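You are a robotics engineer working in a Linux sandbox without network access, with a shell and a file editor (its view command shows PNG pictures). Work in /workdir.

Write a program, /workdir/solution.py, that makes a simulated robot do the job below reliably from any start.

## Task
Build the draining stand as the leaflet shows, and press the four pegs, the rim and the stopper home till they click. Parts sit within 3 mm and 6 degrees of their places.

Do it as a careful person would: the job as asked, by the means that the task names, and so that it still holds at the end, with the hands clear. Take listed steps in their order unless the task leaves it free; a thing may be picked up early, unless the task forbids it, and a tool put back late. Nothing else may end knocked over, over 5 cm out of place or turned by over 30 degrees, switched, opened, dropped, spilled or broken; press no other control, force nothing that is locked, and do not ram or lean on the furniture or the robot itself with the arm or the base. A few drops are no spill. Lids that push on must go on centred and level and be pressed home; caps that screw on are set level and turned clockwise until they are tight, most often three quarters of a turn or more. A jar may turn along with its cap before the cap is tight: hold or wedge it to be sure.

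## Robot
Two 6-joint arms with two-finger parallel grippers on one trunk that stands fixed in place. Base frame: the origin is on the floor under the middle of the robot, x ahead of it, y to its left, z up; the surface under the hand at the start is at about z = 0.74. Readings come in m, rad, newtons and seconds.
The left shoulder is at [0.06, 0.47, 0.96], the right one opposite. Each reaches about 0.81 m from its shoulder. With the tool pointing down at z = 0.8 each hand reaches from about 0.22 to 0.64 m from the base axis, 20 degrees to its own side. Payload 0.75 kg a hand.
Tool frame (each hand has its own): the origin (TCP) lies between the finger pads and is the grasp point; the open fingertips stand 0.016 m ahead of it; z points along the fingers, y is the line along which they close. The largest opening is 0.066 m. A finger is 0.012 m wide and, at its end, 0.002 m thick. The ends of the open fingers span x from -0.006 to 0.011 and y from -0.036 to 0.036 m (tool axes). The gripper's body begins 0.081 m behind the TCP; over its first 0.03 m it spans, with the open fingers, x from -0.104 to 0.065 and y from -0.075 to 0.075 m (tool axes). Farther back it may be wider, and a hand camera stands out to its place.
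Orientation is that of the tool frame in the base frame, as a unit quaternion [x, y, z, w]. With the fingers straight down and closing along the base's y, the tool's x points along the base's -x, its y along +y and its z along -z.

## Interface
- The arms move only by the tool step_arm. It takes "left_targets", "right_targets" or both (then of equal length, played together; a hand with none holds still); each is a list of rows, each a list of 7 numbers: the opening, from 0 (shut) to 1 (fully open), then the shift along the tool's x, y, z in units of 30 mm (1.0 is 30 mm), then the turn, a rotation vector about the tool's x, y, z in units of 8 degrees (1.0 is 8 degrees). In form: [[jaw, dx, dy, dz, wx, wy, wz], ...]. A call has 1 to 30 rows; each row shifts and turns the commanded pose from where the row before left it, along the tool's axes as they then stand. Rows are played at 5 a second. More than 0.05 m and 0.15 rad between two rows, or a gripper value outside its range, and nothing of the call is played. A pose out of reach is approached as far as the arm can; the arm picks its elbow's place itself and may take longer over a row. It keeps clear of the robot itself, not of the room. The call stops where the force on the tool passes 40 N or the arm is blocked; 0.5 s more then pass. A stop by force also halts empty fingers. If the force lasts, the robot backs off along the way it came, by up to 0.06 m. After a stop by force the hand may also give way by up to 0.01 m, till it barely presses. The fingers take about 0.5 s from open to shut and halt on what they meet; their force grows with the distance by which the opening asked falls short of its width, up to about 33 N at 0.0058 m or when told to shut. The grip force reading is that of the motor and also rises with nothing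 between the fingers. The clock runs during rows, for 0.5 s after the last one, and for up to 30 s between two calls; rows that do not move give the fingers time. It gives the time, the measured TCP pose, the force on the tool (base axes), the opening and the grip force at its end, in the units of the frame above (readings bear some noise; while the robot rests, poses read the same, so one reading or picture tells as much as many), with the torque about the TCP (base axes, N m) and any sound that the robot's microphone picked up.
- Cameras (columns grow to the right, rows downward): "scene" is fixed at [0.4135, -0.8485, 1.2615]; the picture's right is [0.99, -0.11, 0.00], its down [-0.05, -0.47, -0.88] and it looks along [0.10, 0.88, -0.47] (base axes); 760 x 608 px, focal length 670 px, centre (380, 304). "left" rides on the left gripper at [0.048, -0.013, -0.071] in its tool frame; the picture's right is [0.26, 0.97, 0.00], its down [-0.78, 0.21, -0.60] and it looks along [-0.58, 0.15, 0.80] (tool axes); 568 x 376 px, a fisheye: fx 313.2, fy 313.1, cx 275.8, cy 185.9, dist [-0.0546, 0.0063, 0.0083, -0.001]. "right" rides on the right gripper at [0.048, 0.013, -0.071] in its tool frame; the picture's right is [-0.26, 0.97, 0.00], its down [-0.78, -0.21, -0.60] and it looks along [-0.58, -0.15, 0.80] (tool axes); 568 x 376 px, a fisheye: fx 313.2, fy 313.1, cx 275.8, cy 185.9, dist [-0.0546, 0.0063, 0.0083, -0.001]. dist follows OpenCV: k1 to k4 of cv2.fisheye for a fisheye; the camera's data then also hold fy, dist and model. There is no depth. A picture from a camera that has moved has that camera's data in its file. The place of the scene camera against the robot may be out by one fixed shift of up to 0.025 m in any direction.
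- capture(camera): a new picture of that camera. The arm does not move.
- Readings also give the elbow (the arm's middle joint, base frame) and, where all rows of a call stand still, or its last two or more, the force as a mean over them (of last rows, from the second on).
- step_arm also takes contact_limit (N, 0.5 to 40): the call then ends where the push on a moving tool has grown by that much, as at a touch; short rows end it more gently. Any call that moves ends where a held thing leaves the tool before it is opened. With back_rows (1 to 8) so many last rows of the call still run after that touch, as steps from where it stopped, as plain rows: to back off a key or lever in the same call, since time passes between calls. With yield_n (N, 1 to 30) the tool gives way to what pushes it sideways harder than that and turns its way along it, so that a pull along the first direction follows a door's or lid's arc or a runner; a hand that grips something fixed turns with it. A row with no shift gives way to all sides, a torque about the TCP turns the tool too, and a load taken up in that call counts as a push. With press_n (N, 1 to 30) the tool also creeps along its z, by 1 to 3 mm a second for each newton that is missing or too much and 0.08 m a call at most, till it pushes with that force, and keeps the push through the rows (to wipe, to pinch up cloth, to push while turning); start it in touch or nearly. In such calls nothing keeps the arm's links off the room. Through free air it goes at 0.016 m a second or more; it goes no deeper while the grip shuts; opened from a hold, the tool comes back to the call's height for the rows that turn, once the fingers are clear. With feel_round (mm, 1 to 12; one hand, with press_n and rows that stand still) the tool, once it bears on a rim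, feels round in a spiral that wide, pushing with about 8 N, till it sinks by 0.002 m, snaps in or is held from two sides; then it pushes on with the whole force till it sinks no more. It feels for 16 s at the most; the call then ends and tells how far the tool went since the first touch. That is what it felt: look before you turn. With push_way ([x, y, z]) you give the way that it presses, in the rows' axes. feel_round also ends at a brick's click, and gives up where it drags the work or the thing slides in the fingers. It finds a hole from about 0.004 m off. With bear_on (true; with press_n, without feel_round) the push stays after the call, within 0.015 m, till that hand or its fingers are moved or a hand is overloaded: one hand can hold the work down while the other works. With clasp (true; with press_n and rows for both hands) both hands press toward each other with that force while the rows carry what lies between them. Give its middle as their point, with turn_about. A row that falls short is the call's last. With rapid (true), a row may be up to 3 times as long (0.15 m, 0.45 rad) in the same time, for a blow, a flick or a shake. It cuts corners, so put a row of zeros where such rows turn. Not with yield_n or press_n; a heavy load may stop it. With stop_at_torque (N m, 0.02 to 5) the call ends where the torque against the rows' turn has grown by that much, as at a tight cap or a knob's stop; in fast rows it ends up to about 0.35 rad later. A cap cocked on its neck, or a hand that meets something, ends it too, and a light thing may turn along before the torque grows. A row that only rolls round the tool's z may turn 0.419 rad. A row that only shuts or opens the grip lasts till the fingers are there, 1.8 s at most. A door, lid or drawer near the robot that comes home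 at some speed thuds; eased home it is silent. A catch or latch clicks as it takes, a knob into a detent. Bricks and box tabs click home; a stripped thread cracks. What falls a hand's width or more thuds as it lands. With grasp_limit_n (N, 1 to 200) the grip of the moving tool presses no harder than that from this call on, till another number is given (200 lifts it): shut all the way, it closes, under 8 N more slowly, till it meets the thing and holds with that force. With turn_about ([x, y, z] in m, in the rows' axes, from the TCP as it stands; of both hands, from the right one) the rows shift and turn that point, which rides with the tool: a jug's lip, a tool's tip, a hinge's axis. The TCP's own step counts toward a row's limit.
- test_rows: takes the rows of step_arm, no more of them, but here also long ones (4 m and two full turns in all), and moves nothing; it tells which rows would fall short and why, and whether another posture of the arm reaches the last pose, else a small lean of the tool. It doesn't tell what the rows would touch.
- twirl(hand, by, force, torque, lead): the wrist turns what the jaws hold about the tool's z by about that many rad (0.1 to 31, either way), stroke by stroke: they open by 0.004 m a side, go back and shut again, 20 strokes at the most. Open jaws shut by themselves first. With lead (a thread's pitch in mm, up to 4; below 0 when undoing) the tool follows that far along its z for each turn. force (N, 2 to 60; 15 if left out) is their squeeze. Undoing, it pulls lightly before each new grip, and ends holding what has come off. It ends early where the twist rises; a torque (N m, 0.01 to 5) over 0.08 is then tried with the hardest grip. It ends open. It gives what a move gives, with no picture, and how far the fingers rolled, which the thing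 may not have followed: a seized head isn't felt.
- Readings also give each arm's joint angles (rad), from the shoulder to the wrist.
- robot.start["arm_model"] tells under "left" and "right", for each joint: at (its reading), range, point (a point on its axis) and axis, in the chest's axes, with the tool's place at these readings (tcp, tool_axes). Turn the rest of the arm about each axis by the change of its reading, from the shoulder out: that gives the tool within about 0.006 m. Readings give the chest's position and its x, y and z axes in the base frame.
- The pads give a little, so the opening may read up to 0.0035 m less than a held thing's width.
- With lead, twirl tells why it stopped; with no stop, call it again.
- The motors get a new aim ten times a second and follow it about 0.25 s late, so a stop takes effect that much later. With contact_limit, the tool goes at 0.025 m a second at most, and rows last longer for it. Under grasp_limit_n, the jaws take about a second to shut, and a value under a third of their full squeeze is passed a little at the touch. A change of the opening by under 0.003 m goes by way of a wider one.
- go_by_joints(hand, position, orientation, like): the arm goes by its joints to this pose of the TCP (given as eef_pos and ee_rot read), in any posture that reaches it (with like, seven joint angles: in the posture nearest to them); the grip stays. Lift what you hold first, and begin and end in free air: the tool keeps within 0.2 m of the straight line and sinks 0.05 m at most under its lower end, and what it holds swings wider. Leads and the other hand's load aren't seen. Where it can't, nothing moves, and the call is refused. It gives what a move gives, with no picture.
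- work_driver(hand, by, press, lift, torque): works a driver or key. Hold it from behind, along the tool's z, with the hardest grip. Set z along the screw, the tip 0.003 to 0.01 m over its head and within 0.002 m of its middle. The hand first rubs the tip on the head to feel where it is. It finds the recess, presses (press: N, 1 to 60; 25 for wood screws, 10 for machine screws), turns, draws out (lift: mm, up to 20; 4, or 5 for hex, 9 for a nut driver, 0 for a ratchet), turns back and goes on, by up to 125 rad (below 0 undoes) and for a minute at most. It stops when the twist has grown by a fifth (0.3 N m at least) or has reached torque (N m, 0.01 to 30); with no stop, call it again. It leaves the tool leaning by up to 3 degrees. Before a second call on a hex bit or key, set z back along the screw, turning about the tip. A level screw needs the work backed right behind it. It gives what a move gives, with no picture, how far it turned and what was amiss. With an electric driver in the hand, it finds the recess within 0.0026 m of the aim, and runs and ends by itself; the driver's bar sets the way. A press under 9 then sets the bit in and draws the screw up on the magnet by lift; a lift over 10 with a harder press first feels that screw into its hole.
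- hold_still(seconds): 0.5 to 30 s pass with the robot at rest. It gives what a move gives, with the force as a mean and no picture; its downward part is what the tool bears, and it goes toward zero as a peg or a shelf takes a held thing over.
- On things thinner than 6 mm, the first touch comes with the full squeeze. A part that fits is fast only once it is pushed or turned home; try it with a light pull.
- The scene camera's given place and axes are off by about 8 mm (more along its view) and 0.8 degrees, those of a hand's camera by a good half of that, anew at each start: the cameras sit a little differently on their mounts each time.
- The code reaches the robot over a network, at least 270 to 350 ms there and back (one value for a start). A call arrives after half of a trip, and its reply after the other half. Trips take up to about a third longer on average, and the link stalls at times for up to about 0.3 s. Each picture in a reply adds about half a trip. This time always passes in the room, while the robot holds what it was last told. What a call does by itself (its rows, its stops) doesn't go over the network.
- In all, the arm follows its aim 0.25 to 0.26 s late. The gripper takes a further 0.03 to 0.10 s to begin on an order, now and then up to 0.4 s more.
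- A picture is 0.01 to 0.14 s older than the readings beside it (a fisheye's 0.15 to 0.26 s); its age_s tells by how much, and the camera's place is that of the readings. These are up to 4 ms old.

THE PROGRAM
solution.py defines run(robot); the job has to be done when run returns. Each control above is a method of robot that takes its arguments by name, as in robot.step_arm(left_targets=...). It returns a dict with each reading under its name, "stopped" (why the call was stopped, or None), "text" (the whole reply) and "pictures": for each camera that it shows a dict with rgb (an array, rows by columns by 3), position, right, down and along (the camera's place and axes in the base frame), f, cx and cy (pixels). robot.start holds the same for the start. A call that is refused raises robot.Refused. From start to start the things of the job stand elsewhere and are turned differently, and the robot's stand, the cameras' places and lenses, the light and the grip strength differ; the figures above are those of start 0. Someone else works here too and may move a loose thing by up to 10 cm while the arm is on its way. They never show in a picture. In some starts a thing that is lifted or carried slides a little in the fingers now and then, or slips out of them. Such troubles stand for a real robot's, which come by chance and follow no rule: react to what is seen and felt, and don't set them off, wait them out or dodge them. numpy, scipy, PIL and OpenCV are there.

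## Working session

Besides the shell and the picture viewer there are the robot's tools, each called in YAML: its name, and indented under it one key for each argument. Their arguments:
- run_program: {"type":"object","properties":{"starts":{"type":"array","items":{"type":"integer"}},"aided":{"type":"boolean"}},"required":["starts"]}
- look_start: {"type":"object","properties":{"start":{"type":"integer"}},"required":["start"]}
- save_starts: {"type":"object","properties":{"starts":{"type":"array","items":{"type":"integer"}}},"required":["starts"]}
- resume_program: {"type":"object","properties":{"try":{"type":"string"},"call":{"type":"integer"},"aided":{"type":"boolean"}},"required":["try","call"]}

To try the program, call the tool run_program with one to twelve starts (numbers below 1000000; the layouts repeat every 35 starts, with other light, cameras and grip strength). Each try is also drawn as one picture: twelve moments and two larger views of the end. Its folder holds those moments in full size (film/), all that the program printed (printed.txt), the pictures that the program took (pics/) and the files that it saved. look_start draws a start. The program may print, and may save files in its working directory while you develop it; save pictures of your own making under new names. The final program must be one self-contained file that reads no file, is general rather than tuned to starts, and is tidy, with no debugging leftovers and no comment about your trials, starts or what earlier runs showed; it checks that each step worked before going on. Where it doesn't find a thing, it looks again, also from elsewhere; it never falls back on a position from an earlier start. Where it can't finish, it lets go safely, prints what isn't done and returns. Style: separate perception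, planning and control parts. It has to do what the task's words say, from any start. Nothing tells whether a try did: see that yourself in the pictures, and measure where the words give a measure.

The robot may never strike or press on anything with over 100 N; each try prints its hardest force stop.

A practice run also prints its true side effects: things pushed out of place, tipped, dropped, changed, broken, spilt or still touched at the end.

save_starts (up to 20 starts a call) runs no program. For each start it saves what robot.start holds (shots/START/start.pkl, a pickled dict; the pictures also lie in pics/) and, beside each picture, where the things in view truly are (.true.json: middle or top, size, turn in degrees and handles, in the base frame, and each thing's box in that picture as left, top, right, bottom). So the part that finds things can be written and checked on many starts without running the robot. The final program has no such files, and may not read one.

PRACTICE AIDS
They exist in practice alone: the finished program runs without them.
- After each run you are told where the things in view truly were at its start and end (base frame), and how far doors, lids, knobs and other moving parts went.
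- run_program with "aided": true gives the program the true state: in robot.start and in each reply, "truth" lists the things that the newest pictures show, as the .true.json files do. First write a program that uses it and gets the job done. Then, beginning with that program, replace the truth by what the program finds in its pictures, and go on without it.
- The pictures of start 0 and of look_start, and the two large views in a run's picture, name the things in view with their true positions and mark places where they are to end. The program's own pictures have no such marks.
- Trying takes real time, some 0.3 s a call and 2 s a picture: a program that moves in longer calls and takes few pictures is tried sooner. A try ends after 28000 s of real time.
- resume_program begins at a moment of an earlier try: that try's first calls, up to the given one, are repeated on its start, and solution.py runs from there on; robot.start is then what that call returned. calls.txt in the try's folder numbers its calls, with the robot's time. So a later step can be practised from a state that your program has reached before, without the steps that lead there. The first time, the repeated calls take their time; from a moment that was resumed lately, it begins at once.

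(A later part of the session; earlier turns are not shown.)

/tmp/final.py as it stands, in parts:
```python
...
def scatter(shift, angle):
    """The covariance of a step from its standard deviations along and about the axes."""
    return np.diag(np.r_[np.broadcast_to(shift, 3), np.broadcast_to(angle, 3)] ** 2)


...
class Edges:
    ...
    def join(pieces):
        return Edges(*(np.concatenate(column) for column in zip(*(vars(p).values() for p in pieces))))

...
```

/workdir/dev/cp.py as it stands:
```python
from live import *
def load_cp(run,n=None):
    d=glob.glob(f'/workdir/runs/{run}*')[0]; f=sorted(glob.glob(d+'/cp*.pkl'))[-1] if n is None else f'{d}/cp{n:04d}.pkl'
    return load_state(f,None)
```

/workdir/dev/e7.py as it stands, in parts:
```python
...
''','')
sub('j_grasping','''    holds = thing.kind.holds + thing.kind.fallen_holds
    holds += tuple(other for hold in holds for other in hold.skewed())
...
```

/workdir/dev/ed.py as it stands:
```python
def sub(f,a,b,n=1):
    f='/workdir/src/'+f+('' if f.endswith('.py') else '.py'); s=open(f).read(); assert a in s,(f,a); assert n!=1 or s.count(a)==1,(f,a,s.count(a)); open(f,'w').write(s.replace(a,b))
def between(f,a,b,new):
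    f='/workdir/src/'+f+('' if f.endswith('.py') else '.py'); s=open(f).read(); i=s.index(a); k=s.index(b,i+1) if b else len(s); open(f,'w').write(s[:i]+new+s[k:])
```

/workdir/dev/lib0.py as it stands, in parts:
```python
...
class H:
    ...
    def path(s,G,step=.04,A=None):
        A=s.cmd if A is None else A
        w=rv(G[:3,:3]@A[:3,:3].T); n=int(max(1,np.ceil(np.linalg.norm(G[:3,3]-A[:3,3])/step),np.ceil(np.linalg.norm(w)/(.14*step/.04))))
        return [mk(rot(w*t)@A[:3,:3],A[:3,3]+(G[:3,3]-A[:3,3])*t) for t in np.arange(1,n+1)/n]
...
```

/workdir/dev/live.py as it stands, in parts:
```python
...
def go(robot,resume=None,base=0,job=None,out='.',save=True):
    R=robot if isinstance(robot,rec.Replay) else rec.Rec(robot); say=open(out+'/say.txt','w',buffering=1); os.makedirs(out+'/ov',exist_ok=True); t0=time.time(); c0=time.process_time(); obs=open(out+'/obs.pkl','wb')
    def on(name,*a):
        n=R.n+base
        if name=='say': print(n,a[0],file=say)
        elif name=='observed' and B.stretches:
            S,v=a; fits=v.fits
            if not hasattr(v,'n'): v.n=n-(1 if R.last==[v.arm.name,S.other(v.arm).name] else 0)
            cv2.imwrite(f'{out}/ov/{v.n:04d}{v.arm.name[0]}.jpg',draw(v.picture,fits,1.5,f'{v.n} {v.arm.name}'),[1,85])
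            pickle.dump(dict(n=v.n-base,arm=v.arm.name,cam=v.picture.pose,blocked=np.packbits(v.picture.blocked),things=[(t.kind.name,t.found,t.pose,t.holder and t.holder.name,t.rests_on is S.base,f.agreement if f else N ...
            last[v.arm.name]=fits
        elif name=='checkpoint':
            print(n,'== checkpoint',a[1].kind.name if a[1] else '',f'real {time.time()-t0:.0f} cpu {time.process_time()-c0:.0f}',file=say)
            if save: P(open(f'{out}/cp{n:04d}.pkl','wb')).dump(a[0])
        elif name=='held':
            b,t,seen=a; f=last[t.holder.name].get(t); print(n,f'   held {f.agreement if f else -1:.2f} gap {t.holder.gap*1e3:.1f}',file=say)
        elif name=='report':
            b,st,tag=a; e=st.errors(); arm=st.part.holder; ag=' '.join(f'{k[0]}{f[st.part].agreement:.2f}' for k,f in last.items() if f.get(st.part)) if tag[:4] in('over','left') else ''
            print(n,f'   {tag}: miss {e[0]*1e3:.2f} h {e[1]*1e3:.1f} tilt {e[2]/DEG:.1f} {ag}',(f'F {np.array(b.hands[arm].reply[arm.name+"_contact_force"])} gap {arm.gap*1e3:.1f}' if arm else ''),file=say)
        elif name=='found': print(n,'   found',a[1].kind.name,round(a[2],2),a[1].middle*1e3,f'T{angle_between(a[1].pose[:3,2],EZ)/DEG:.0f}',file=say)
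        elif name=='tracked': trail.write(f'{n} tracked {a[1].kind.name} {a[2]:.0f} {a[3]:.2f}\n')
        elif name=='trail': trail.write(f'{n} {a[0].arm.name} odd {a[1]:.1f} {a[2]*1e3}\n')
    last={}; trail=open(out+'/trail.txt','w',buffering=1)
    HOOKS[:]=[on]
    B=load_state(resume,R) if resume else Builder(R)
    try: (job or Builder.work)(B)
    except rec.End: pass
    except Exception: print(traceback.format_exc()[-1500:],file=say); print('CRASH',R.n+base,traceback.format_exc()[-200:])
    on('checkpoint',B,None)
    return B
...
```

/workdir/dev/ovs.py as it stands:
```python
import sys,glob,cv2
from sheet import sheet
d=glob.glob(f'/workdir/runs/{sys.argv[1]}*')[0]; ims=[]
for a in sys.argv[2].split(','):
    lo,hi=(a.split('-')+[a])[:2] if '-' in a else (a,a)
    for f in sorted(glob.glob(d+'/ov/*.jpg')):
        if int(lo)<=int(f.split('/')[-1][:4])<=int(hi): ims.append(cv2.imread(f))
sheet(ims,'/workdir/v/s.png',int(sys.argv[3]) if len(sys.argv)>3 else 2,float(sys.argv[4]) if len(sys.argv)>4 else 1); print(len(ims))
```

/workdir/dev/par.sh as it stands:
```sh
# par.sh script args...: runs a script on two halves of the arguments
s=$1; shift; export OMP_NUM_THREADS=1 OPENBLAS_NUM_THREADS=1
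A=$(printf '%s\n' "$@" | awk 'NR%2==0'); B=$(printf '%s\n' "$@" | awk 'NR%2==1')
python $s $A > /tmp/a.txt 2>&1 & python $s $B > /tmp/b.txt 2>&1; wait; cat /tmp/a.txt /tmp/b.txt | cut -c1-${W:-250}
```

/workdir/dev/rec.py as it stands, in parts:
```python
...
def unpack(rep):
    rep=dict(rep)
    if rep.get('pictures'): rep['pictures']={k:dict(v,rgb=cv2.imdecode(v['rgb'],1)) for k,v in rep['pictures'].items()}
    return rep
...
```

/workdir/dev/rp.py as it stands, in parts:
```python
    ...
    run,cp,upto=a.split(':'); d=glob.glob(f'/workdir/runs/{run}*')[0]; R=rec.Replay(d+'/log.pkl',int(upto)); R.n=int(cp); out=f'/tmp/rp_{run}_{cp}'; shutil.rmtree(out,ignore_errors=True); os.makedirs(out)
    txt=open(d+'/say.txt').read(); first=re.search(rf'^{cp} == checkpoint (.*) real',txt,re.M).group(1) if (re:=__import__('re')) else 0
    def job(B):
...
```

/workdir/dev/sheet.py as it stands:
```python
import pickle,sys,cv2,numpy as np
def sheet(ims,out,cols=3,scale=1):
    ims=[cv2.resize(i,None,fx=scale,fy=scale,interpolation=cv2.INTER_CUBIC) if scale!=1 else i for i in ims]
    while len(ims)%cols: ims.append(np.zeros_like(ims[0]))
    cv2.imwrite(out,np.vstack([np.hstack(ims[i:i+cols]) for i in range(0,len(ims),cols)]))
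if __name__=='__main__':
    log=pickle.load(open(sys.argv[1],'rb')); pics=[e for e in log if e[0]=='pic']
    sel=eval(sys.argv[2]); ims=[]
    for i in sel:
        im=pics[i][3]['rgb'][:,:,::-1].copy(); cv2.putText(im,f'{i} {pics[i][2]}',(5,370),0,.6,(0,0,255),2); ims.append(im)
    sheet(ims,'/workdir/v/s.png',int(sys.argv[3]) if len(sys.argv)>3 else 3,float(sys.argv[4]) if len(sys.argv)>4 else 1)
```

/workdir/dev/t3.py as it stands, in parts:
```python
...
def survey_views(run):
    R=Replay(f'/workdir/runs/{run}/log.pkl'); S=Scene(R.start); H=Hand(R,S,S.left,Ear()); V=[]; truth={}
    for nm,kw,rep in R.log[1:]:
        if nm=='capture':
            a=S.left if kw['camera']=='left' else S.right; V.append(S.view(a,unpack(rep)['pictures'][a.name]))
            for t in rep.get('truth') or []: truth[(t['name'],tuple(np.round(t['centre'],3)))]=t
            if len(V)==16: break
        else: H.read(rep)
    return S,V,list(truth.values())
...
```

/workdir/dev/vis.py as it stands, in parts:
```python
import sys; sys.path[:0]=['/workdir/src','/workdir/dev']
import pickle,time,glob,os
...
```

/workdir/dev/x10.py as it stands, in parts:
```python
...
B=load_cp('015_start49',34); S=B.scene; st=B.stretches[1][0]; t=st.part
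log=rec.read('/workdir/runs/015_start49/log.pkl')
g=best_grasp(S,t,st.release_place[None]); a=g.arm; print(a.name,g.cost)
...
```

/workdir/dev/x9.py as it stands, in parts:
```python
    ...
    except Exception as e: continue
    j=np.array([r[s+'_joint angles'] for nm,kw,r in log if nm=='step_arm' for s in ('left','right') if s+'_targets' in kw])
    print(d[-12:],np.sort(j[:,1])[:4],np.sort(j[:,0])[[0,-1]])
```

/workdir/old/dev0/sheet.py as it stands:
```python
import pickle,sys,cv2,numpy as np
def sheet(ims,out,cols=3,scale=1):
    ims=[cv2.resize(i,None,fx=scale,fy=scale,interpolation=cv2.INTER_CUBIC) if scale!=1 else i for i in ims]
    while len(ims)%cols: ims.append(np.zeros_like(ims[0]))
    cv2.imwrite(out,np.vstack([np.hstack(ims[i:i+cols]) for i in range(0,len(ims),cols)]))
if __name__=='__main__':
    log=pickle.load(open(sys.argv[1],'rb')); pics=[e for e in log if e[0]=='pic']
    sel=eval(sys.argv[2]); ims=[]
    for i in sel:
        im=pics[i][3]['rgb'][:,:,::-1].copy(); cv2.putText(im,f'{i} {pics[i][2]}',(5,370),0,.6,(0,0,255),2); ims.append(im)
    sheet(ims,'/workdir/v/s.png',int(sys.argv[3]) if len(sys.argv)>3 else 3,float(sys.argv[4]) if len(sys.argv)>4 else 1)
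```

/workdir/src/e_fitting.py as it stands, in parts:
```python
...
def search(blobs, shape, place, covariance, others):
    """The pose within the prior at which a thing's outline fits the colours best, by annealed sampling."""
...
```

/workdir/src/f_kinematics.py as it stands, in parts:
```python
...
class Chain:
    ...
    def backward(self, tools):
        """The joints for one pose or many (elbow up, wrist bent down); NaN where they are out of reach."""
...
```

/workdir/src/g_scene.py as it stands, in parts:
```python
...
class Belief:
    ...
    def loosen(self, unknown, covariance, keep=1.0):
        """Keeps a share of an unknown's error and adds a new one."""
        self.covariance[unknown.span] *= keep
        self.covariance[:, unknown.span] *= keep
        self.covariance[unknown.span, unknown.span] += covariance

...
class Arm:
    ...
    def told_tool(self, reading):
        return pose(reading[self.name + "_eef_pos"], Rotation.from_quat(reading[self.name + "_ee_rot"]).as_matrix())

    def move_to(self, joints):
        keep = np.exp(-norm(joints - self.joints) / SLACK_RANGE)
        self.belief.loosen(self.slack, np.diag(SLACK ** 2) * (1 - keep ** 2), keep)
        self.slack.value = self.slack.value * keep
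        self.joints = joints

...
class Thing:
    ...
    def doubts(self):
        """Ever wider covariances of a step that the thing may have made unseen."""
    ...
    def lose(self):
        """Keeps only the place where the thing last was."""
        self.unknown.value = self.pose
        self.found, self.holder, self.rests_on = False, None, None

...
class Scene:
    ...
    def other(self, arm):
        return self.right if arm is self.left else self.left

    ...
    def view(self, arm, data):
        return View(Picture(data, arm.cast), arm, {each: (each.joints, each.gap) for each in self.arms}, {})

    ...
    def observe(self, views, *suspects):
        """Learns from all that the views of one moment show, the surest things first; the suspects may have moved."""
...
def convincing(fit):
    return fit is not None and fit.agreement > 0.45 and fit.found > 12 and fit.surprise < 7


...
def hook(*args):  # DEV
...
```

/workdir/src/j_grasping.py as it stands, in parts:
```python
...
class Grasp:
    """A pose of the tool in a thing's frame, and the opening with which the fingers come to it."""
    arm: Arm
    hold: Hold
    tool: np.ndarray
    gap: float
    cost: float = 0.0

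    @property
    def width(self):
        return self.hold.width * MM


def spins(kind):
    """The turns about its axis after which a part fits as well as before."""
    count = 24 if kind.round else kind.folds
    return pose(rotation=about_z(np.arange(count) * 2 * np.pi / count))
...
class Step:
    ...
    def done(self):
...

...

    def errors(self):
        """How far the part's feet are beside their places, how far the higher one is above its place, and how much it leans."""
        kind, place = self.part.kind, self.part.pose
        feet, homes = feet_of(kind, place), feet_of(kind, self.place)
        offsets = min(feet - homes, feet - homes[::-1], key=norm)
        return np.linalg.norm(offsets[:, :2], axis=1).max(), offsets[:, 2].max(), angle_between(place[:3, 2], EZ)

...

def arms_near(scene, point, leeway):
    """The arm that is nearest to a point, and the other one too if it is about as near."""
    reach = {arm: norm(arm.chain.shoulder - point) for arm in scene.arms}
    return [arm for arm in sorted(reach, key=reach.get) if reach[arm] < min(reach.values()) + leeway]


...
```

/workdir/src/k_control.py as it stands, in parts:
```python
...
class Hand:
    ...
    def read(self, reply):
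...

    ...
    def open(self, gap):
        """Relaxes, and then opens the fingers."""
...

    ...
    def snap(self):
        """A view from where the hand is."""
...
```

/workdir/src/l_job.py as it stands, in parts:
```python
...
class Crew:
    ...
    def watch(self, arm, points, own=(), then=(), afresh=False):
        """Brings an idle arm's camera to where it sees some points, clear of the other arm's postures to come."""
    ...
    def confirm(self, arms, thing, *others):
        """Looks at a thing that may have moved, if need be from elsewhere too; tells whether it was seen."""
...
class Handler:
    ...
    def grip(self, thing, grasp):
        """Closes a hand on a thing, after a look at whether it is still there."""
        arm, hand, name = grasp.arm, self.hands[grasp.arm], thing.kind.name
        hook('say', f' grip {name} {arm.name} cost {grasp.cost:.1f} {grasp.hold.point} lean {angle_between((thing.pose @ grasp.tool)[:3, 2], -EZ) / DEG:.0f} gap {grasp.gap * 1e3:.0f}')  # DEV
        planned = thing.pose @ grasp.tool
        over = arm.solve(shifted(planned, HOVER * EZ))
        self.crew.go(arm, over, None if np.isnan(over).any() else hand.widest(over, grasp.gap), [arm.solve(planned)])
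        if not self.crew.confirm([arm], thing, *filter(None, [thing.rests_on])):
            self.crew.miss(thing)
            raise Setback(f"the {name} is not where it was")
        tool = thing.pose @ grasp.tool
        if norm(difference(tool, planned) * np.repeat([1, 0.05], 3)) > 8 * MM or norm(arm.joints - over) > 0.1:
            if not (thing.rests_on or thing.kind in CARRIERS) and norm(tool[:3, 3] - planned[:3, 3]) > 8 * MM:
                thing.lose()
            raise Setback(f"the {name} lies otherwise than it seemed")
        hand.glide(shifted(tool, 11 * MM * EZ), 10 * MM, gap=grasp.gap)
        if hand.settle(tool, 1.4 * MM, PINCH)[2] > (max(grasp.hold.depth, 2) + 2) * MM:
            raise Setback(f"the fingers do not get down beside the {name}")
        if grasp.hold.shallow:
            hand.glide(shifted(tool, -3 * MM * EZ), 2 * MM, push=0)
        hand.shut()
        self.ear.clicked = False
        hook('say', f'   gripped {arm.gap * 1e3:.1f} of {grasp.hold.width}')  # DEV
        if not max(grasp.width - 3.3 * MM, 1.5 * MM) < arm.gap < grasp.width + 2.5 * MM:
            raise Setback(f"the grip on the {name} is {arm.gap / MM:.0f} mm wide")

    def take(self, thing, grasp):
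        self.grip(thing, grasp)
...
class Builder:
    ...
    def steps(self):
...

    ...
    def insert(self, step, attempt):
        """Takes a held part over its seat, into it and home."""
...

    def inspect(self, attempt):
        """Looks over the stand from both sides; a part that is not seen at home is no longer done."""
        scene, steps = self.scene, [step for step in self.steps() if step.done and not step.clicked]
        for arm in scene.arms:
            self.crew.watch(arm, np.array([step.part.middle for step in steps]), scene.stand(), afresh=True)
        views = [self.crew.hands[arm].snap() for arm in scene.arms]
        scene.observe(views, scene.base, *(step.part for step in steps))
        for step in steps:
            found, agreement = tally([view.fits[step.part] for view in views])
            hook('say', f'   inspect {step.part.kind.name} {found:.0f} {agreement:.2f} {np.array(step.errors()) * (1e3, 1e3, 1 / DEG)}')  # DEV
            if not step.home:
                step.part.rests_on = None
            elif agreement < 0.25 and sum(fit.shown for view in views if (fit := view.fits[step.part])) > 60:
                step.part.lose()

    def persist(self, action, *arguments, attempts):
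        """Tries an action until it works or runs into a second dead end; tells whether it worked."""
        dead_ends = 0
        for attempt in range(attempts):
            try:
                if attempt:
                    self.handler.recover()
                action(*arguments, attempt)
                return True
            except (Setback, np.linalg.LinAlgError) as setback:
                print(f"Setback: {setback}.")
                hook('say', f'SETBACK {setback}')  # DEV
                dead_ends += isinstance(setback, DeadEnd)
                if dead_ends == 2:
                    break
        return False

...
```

```bash
cd /workdir/dev; cat > /tmp/e1.py <<'E'
import sys; sys.path.insert(0,'/workdir/dev')
from ed import *
between('l_job','    def inspect(self, attempt):','    def persist(','''    def inspect(self, attempt):
        """Looks over the stand from several sides; a part that neither shows at home nor carries parts that do is no longer done."""
        scene, crew, seen = self.scene, self.crew, set()
        doubted = [step for step in self.steps() if not step.clicked and step.part is not scene.grid]
        for _ in range(3):
            for arm in scene.arms:
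                crew.watch(arm, np.array([step.part.middle for step in doubted]), [step.part for step in doubted], afresh=True)
            views = [crew.hands[arm].snap() for arm in scene.arms]
            scene.observe(views, scene.base)
            seen |= {step for step in self.steps() if any(shows_home(scene, view, step) for view in views)}
            doubted = [step for step in doubted if step not in seen
                       and np.mean([other in seen for other in self.steps() if step in other.carriers] or 0) < 0.5]
            hook('say', f'   inspect {len(seen)} seen, doubted {[step.part.kind.name for step in doubted]}')  # DEV
            if not doubted:
                return
        for step in doubted:
            if not crew.confirm(scene.arms, step.part):
                step.part.lose()
            elif not step.home:
                step.part.rests_on = None

''')
sub('j_grasping','''    def errors(self):
        """How far the part's feet are beside their places, how far the higher one is above its place, and how much it leans."""
        kind, place = self.part.kind, self.part.pose
''','''    def errors(self, place=None):
        """How far the part's feet are beside their places, how far the higher one is above its place, and how much it leans."""
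        kind, place = self.part.kind, self.part.pose if place is None else place
''')
sub('j_grasping','''    @property
    def home(self):
        beside, above, lean = self.errors()
        return beside < 2.8 * MM and abs(above) < 2.8 * MM and lean < 5 * DEG
''','''    @property
    def home(self):
        return self.home_at(self.part.pose)

    def home_at(self, place):
        beside, above, lean = self.errors(place)
        return beside < 2.8 * MM and abs(above) < 2.8 * MM and lean < 5 * DEG
''')
sub('j_grasping','def arms_near(','''def shows_home(scene, view, step):
    """Whether a view shows a step's part clearly, and at home."""
    fit = scene.fit(view, step.part, step.part.doubts()[0])
    return convincing(fit) and fit.agreement > 0.65 and step.home_at(fit.pose)


def arms_near(''')
sub('l_job','''        if not max(grasp.width - 3.3 * MM, 1.5 * MM) < arm.gap < grasp.width + 2.5 * MM:
''','''        if not max(grasp.width - 3.3 * MM, 1.5 * MM) < arm.gap < grasp.width + 2.5 * MM:
            if arm.gap < 0.5 * grasp.width and thing.kind not in CARRIERS:
                thing.lose()
''')
E
python /tmp/e1.py; cat > t12.py <<'E'
"""t12.py RUN ...: the first round of the inspection on the logged views"""
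from cp import *
import re
for run in sys.argv[1:]:
    d=f'/workdir/runs/{run}'; txt=open(d+'/say.txt').read(); n=int(re.search(r'^(\d+)    inspect',txt,re.M).group(1))
    cp=max(int(f[-8:-4]) for f in glob.glob(d+'/cp*.pkl') if int(f[-8:-4])<n-3); B=load_cp(run,cp); S=B.scene; log=rec.read(d+'/log.pkl')
    O=[o for o in rec.read(d+'/obs.pkl') if o['n']<=n]; prev=O[-3]
    for t,e in zip(S.things,prev['things']): t.found=e[1]; t.unknown.value=e[2]; t.holder=None; t.rests_on=S.base if e[4] or t.kind is PEG else None
    for t in S.things: S.belief.loosen(t.unknown,scatter(.3*MM,.2*DEG),0)
    r=next(log[k][2] for k in range(n,0,-1) if log[k][0]=='step_arm')
    for a in S.arms: a.move_to(a.chain.backward(a.told_tool(r))); a.gap=OPENING
    V=[S.view(a,rec.unpack(log[k][2])['pictures'][a.name]) for a,k in zip(S.arms,(n-1,n))]; S.observe(V,S.base)
    print(run[4:],' '.join(st.part.kind.name[:4].replace(' ','b')+''.join('+' if shows_home(S,v,st) else '-' for v in V) for st in B.steps()),flush=True)
E
bash par.sh t12.py $(cd ../runs; ls -d 018*)
```

```text
start18 rail++ rail+- hoop+- hoop++ hoop++ hoop++ hoop++ hoop++ grid-- slee-- rim++ stop++ pegb-- peg-+ peg-+ peg-+ peg++
start22 rail+- rail++ hoop++ hoop++ hoop++ hoop++ hoop++ hoop++ grid-- slee-- rim++ stop-- pegb-- peg+- peg+- peg+- peg-+
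start25 rail++ rail++ hoop++ hoop++ hoop++ hoop++ hoop++ hoop++ grid-- slee-+ rim++ stop+- pegb-- peg+- peg+- peg++ peg++
start27 rail-+ rail++ hoop++ hoop++ hoop++ hoop++ hoop++ hoop++ grid-- slee++ rim+- stop++ pegb-- peg++ peg+- peg+- peg++
start31 rail++ rail++ hoop++ hoop++ hoop++ hoop++ hoop++ hoop++ grid-- slee-+ rim++ stop+- pegb-- peg++ peg++ peg++ peg++
start82 rail++ rail++ hoop++ hoop++ hoop++ hoop++ hoop++ hoop++ grid-- slee+- rim++ stop+- pegb-- peg+- peg+- peg++ peg++
start104 rail-+ rail+- hoop++ hoop-- hoop-+ hoop++ hoop-+ hoop++ grid-- slee-- rim-+ stop-+ pegb-- peg-+ peg++ peg-+ peg--
start19 rail+- rail++ hoop++ hoop+- hoop+- hoop+- hoop+- hoop+- grid-- slee-+ rim++ stop-+ pegb-- peg-- peg+- peg+- peg-+
start23 rail++ rail++ hoop++ hoop++ hoop++ hoop++ hoop++ hoop++ grid-- slee++ rim++ stop-- pegb-- peg++ peg+- peg++ peg++
start26 rail++ rail++ hoop+- hoop++ hoop++ hoop++ hoop++ hoop++ grid-+ slee-- rim++ stop+- pegb-- peg++ peg-+ peg-+ peg-+
start30 rail-+ rail++ hoop++ hoop-- hoop-+ hoop++ hoop++ hoop++ grid-- slee-+ rim++ stop+- pegb-- peg-+ peg-+ peg-+ peg++
start32 rail++ rail++ hoop++ hoop++ hoop++ hoop-+ hoop-+ hoop++ grid-- slee++ rim-+ stop++ pegb-- peg-- peg+- peg+- peg--
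```

```bash
cd /workdir/runs; for s in 19 22 23 27 31 104 82; do echo "#### $s"; grep -B14 -A3 "SETBACK" 018_start$s/say.txt | grep -v "settle" | cut -c1-150 | head -52; done
```

```text
#### 19
112    gripped 7.4 of 8
114    held 1.00 gap 7.4
115    watch 0.53 -> 0.71
117    over ['base', 'hoop']: miss 1.54 h 32.6 tilt 2.3 l1.00 r0.77 F [-3.9  5.3 -0.6] gap 7.4
120    aligned: miss 0.80 h 17.9 tilt 0.4  F [-4.9  6.2 -2.3] gap 7.4
121    pecked: miss 0.49 h 11.5 tilt 0.1  F [-4.   6.  -0.7] gap 7.4
122    press 3: miss 1.03 h -0.3 tilt 0.2  F [ 6.7 -5.6 11.5] gap 7.4
126    MOVED hoop [ 2.45  3.72 -2.76  2.45  0.11 -0.45] 112 0.81 -> 133 0.88
126    left True False rel [33.18 49.51  2.15]: miss 13.47 h -2.3 tilt 5.3 l0.97 r0.68 
126 SETBACK the hoop is not seen in its seat
139    found hoop 0.88 [519.99 -10.26 803.72] T0
139 == checkpoint hoop real 539 cpu 53
139  grip hoop left cost 1.0 (0, 0, 86) lean 27 gap 25
#### 22
34 stock 0.79 cast [ 0.04 -0.07] [ 0.05 -0.05]
34    found peg bar 0.83 [368.    -2.08 762.01] T0
34    found rail 0.95 [448.77 280.25 760.74] T0
34    found rail 0.91 [359.91 281.66 761.15] T0
34    found sleeve 0.68 [ 663.21 -313.19  779.23] T0
34    found rim 0.75 [ 315.9  -370.69  754.25] T22
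34    found grid 0.9 [ 445.09 -195.88  755.51] T0
34    found stopper 0.96 [ 491.12 -423.49  749.96] T0
34 == checkpoint rail real 220 cpu 33
34 base shift [-97.77   0.     0.  ]
34  aside peg bar to [433.81 464.91 740.  ] yaw 0
34  grip peg bar left cost 0.3 (0, 0, np.float64(11.0)) lean 1 gap 45
36    MOVED peg bar [-14.37  -5.35  -1.17   0.24  -0.09   1.92] 2 0.01 -> 111 0.65
36 SETBACK the peg bar lies otherwise than it seemed
48    found peg bar 0.77 [369.62 -77.28 761.51] T1
48 base shift [-98.   0.   0.]
48  aside peg bar to [584.02 514.79 740.  ] yaw 0
--
284    held 0.90 gap 55.9
287    watch 0.00 -> 0.51
290    over ['base', 'rim']: miss 0.20 h 20.7 tilt 0.3 l0.62 r0.78 F [ 3.1  4.5 -1.2] gap 55.9
293    aligned: miss 0.50 h 9.5 tilt 0.2  F [-4.1 -4.  -4.3] gap 55.9
294    pecked: miss 1.25 h 2.4 tilt 0.1  F [2.1 2.7 0.9] gap 55.9
295    heard snap
295    press 3: miss 1.33 h 1.2 tilt 0.3  F [ 3.2  4.7 14.2] gap 55.9
299    left True True rel [104.05  44.71  85.65]: miss 1.08 h 1.4 tilt 0.4 l0.88 r0.98 
299 == checkpoint stopper real 1097 cpu 101
299  grip stopper right cost 0.0 (0, 0, 12) lean 0 gap 41
302    TURNED ROUND 52.0
302 SETBACK the stopper lies otherwise than it seemed
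308    found stopper 0.95 [ 492.31 -424.14  749.72] T179
308  direct None staged 2.4277908586522603
308  aside stopper to [ 463.9 -318.2  764. ] yaw -150
#### 23
120    aligned: miss 0.85 h 21.6 tilt 0.3  F [ 8.3 -7.3 -0.7] gap 6.9
121    pecked: miss 4.10 h 17.6 tilt 0.9  F [ 5.2 -4.3  5. ] gap 7.0
125    aligned: miss 2.12 h 18.5 tilt 0.6  F [-12.4  12.1  -1.8] gap 6.9
126    pecked: miss 3.10 h 17.5 tilt 0.5  F [-15.4  13.2  -1.6] gap 6.9
130    aligned: miss 1.31 h 22.7 tilt 0.2  F [ 2.4 -1.4 -3.1] gap 6.9
131    pecked: miss 1.85 h 17.6 tilt 0.5  F [-2.5  2.8  0.4] gap 6.9
132 SETBACK the hoop does not enter its seat
135    watch 0.00 -> 0.73
138    over ['base', 'hoop']: miss 2.98 h 27.4 tilt 0.5 l0.96 r0.57 F [ 8.2 -9.1  2. ] gap 6.9
141    aligned: miss 1.29 h 24.6 tilt 0.3  F [ 3.9 -3.4  1.5] gap 6.9
142    pecked: miss 3.52 h 18.5 tilt 0.7  F [ 4.7 -3.4  5.3] gap 7.0
146    aligned: miss 1.79 h 18.7 tilt 0.5  F [-13.7  10.7  -2.2] gap 6.9
147    pecked: miss 3.65 h 17.9 tilt 0.5  F [-12.    9.6   2. ] gap 7.0
150    aligned: miss 0.93 h 20.4 tilt 0.1  F [ 0.2 -1.6 -3.1] gap 7.0
151    pecked: miss 2.69 h 16.8 tilt 0.5  F [-13.2  11.    1. ] gap 7.0
152 SETBACK the hoop does not enter its seat
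155    watch 0.00 -> 0.56
158    over ['base', 'hoop']: miss 3.85 h 32.5 tilt 1.4 l1.00 r0.67 F [ 2.8 -2.5  1.5] gap 7.0
--
180    gripped 7.2 of 8
182    held 1.00 gap 7.1
183    watch 0.56 -> 0.55
185    over ['base', 'hoop']: miss 1.65 h 30.7 tilt 0.7 l0.96 r0.87 F [ 0.7 -0.5 -0.2] gap 7.1
188    aligned: miss 1.34 h 21.2 tilt 0.2  F [ 15.6 -11.8  -0.2] gap 7.1
189    pecked: miss 4.06 h 17.8 tilt 0.8  F [ 5.2 -4.3  5.1] gap 7.1
191    aligned: miss 0.42 h 19.7 tilt 0.3  F [-10.4   8.5  -2.6] gap 7.1
192    pecked: miss 0.17 h 12.7 tilt 0.1  F [-13.9  11.1  -1.9] gap 7.1
193    press 3: miss 1.22 h -0.6 tilt 0.1  F [-1.4  0.7 10. ] gap 7.1
197    left True False rel [-19.92  36.2    2.6 ]: miss 0.98 h -4.8 tilt 0.4 l0.98 r0.80 
197 SETBACK the hoop is not home
197  grip hoop left cost 0.9 (0, 0, 86) lean 27 gap 25
#### 27
110    watch 0.00 -> 0.92
113    over ['base', 'hoop']: miss 4.94 h 35.8 tilt 2.5 l0.96 r0.73 F [-7.7  9.  -2.2] gap 7.2
116    aligned: miss 0.79 h 20.1 tilt 0.3  F [-5.   5.3 -3.4] gap 7.2
117    pecked: miss 4.69 h 19.5 tilt 1.1  F [ 10.4 -12.5   8.4] gap 7.2
119    aligned: miss 0.12 h 19.7 tilt 0.1  F [-8.9 11.2 -2.2] gap 7.2
120    pecked: miss 4.92 h 19.4 tilt 1.4  F [ 6.5 -8.3  7.2] gap 7.2
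123    aligned: miss 0.57 h 20.0 tilt 0.2  F [-2.3  4.  -3.5] gap 7.2
124    pecked: miss 4.43 h 19.4 tilt 0.8  F [-0.9  0.   5.1] gap 7.2
125 SETBACK the hoop does not enter its seat
128    over ['base', 'hoop']: miss 3.54 h 34.0 tilt 1.8 l0.98 r0.77 F [ 13.8 -15.1   0.7] gap 7.2
#### 31
340    aligned: miss 0.41 h 19.5 tilt 0.2  F [10.4 19.3 -0.7] gap 12.6
341    pecked: miss 2.16 h 17.1 tilt 0.7  F [-11.1 -21.3   0.8] gap 12.6
345    aligned: miss 1.53 h 17.4 tilt 0.3  F [ -7.5 -14.   -1.4] gap 12.6
346    pecked: miss 2.83 h 16.4 tilt 0.8  F [0.5 4.5 3.4] gap 12.6
350    aligned: miss 0.94 h 22.7 tilt 0.4  F [-1.  -3.9 -1.9] gap 12.6
351    pecked: miss 0.61 h 13.9 tilt 0.5  F [-0.2  0.3  2.9] gap 12.6
352 SETBACK the peg does not enter its seat
356    over ['base', 'peg']: miss 2.89 h 31.9 tilt 0.8 l0.89 r0.92 F [ -8.2 -16.8  -2.4] gap 12.6
358    aligned: miss 0.46 h 19.0 tilt 0.2  F [ 8.2 16.9 -1.7] gap 12.6
359    pecked: miss 3.13 h 15.5 tilt 0.9  F [5.5 8.6 2.5] gap 12.6
363    aligned: miss 0.95 h 17.7 tilt 0.2  F [10.8 20.4 -1.6] gap 12.6
364    pecked: miss 0.85 h 11.5 tilt 0.1  F [-10.2 -18.7  -0.2] gap 12.6
365    press 3: miss 0.57 h 1.5 tilt 0.3  F [ 5.1 10.1 10.3] gap 12.6
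368    doubted: miss 2.19 h 1.5 tilt 0.8  F [ 1.4  1.8 -2.1] gap 12.6
372    left True False rel [-99.82 -61.87  11.77]: miss 0.30 h 1.1 tilt 1.1 l0.82 r1.00 
372 SETBACK the peg is not home
372  grip peg left cost 0.0 (0, 0, 91) lean 1 gap 31
378    gripped 12.4 of 13.8
--
468    aligned: miss 1.11 h 15.7 tilt 0.1  F [ 4.2 -4.7 -4. ] gap 28.3
469    pecked: miss 1.73 h 11.8 tilt 0.4  F [-8.3  8.   1.9] gap 27.6
473    aligned: miss 1.46 h 17.0 tilt 0.3  F [ 8.  -7.8 -2.7] gap 27.6
474    pecked: miss 1.81 h 11.5 tilt 0.4  F [-2.2  4.3  3.3] gap 27.6
478    aligned: miss 1.20 h 16.6 tilt 0.2  F [-0.1  0.7 -1. ] gap 27.6
479    pecked: miss 0.64 h 10.6 tilt 0.1  F [-5.7  5.4  4.2] gap 27.6
480 SETBACK the peg bar does not enter its seat
483    watch 0.00 -> 0.64
486    over ['base', 'peg bar']: miss 2.89 h 29.3 tilt 0.9 l0.89 r0.38 F [-5.9  6.3 -1.6] gap 27.2
#### 104
107    watch 0.00 -> 0.74
110    over ['base', 'hoop']: miss 0.68 h 34.2 tilt 0.9 l0.78 r0.41 F [-6.2  7.5 -1.2] gap 7.2
112    aligned: miss 0.42 h 21.3 tilt 0.1  F [ 5.8 -6.2 -1.7] gap 7.2
113    pecked: miss 1.65 h 14.6 tilt 0.3  F [ 5.1 -6.7  4. ] gap 7.2
115    aligned: miss 0.53 h 21.3 tilt 0.2  F [ 3.1 -4.4 -2.2] gap 7.2
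116    pecked: miss 2.24 h 14.3 tilt 0.4  F [ 3.7 -8.1  5.5] gap 7.2
120    aligned: miss 1.25 h 22.2 tilt 0.2  F [-1.1  2.7  0.6] gap 7.2
121    pecked: miss 2.51 h 14.0 tilt 0.6  F [-1.5  1.9  2.8] gap 7.3
122 SETBACK the hoop does not enter its seat
125    watch 0.00 -> 0.79
128    over ['base', 'hoop']: miss 3.47 h 35.1 tilt 4.4 l0.85 r0.98 F [-5.4  5.6 -2.2] gap 7.1
--
377    gripped 12.5 of 13.8
379    held 0.99 gap 12.5
380    watch 0.54 -> 0.73
382    MOVED peg [ 3.71 20.26  2.06 12.46 -2.03 -0.01] 47 0.73 -> 57 0.76
382    over ['base', 'peg']: miss 1.66 h 25.6 tilt 4.5 l0.48 r0.97 F [-2.6 -5.4 -0.8] gap 12.5
385    aligned: miss 0.22 h 19.0 tilt 0.2  F [-0.4  0.8 -2.5] gap 12.5
386    pecked: miss 0.04 h 9.8 tilt 0.3  F [0.8 1.4 0.8] gap 12.5
387    press 3: miss 3.83 h 7.4 tilt 0.7  F [ 2.4  2.6 14.4] gap 12.5
388    press 7: miss 6.91 h -10.4 tilt 1.7  F [ 0.2  0.4 14.1] gap 10.5
391    doubted: miss 7.51 h -10.6 tilt 1.8  F [-1.2 -1.7 -1.7] gap 10.9
391 SETBACK the peg has not gone into its seat
393    watch 0.54 -> 0.76
397    over ['base', 'peg']: miss 15.66 h 34.8 tilt 12.4 l0.57 r0.65 F [ 0.3  0.6 -2.2] gap 10.9
399    watch 0.00 -> 0.76
#### 82
34  aside peg bar to [362.26 289.75 752.  ] yaw 90
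34  grip peg bar left cost 0.1 (0, 0, np.float64(11.0)) lean 0 gap 45
39    gripped 27.3 of 28.0
41    held 0.87 gap 27.3
41    set down at [362.26 289.75 762.  ] drop 0 unrest 0
48  grip base left cost 0.6 (0, -97.5, 12.5) lean 10 gap 21
54    gripped 4.0 of 4
59    hauled [478.83  21.59 752.18] -88.8
59  grip rail left cost 1.3 (0, 0, np.float64(10.0)) lean 30 gap 39
65    gripped 21.2 of 22.0
67    held 0.92 gap 21.2
68 SETBACK the rail slipped out of the fingers
83    MOVED base [52.05  0.42  0.02 -0.02  0.    0.44] 63 0.22 -> 214 0.86
83    found rail 0.92 [458.02 145.51 782.06] T120
83 base shift [-53.03   0.     0.  ]
```

```bash
cd /workdir/dev; python ovs.py 018_start104 378-383,390-391 2 0.8; cp ../v/s.png ../v/s1.png; python ovs.py 018_start19 125-126 2 1.0; grep -A32 "^391 SETBACK" ../runs/018_start104/say.txt | grep -v settle | cut -c1-150
```

```text
5
2
391 SETBACK the peg has not gone into its seat
393    watch 0.54 -> 0.76
397    over ['base', 'peg']: miss 15.66 h 34.8 tilt 12.4 l0.57 r0.65 F [ 0.3  0.6 -2.2] gap 10.9
399    watch 0.00 -> 0.76
402    MOVED peg [  6.65 -17.07  15.55  -9.68  -4.23  -0.01] 79 0.61 -> 109 0.92
402    over ['base', 'peg']: miss 2.66 h 53.9 tilt 1.0 l0.90 r0.98 F [4.3 8.7 1.2] gap 10.9
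405    aligned: miss 1.27 h 19.1 tilt 0.1  F [ 5.6  9.3 -2.3] gap 10.9
406    pecked: miss 0.12 h 11.5 tilt 0.2  F [-0.9 -1.   0.4] gap 10.9
407    heard snap
407    press 3: miss 0.36 h 1.5 tilt 0.1  F [ 2.4  5.7 12.3] gap 10.9
411    left True True rel [-57.03 -61.41  11.28]: miss 1.10 h 0.6 tilt 1.0 l0.81 r0.86 
411 == checkpoint peg real 1665 cpu 146
411  grip peg right cost 0.2 (0, 0, 91) lean 20 gap 31
417    gripped 12.5 of 13.8
419    held 0.92 gap 12.5
420    watch 0.54 -> 0.62
422    over ['base', 'peg']: miss 2.87 h 31.1 tilt 1.7 l0.85 r0.93 F [2.2 2.6 0.8] gap 12.5
425    aligned: miss 1.06 h 19.4 tilt 0.1  F [7.2 9.7 0.1] gap 12.5
426    pecked: miss 2.18 h 14.8 tilt 0.3  F [-2.1 -2.4  3.7] gap 12.5
428    aligned: miss 0.71 h 19.1 tilt 0.1  F [ 6.1  8.3 -0.2] gap 12.5
429    pecked: miss 0.81 h 11.4 tilt 0.0  F [-3.7 -3.9  2.1] gap 12.5
430    heard snap
430    press 3: miss 1.19 h 0.8 tilt 0.1  F [ 2.2  3.8 11.9] gap 12.5
434    left True True rel [-12.17 -63.06  10.37]: miss 1.46 h -0.3 tilt 0.9 l0.85 r0.86 
434 == checkpoint peg real 1798 cpu 156
```

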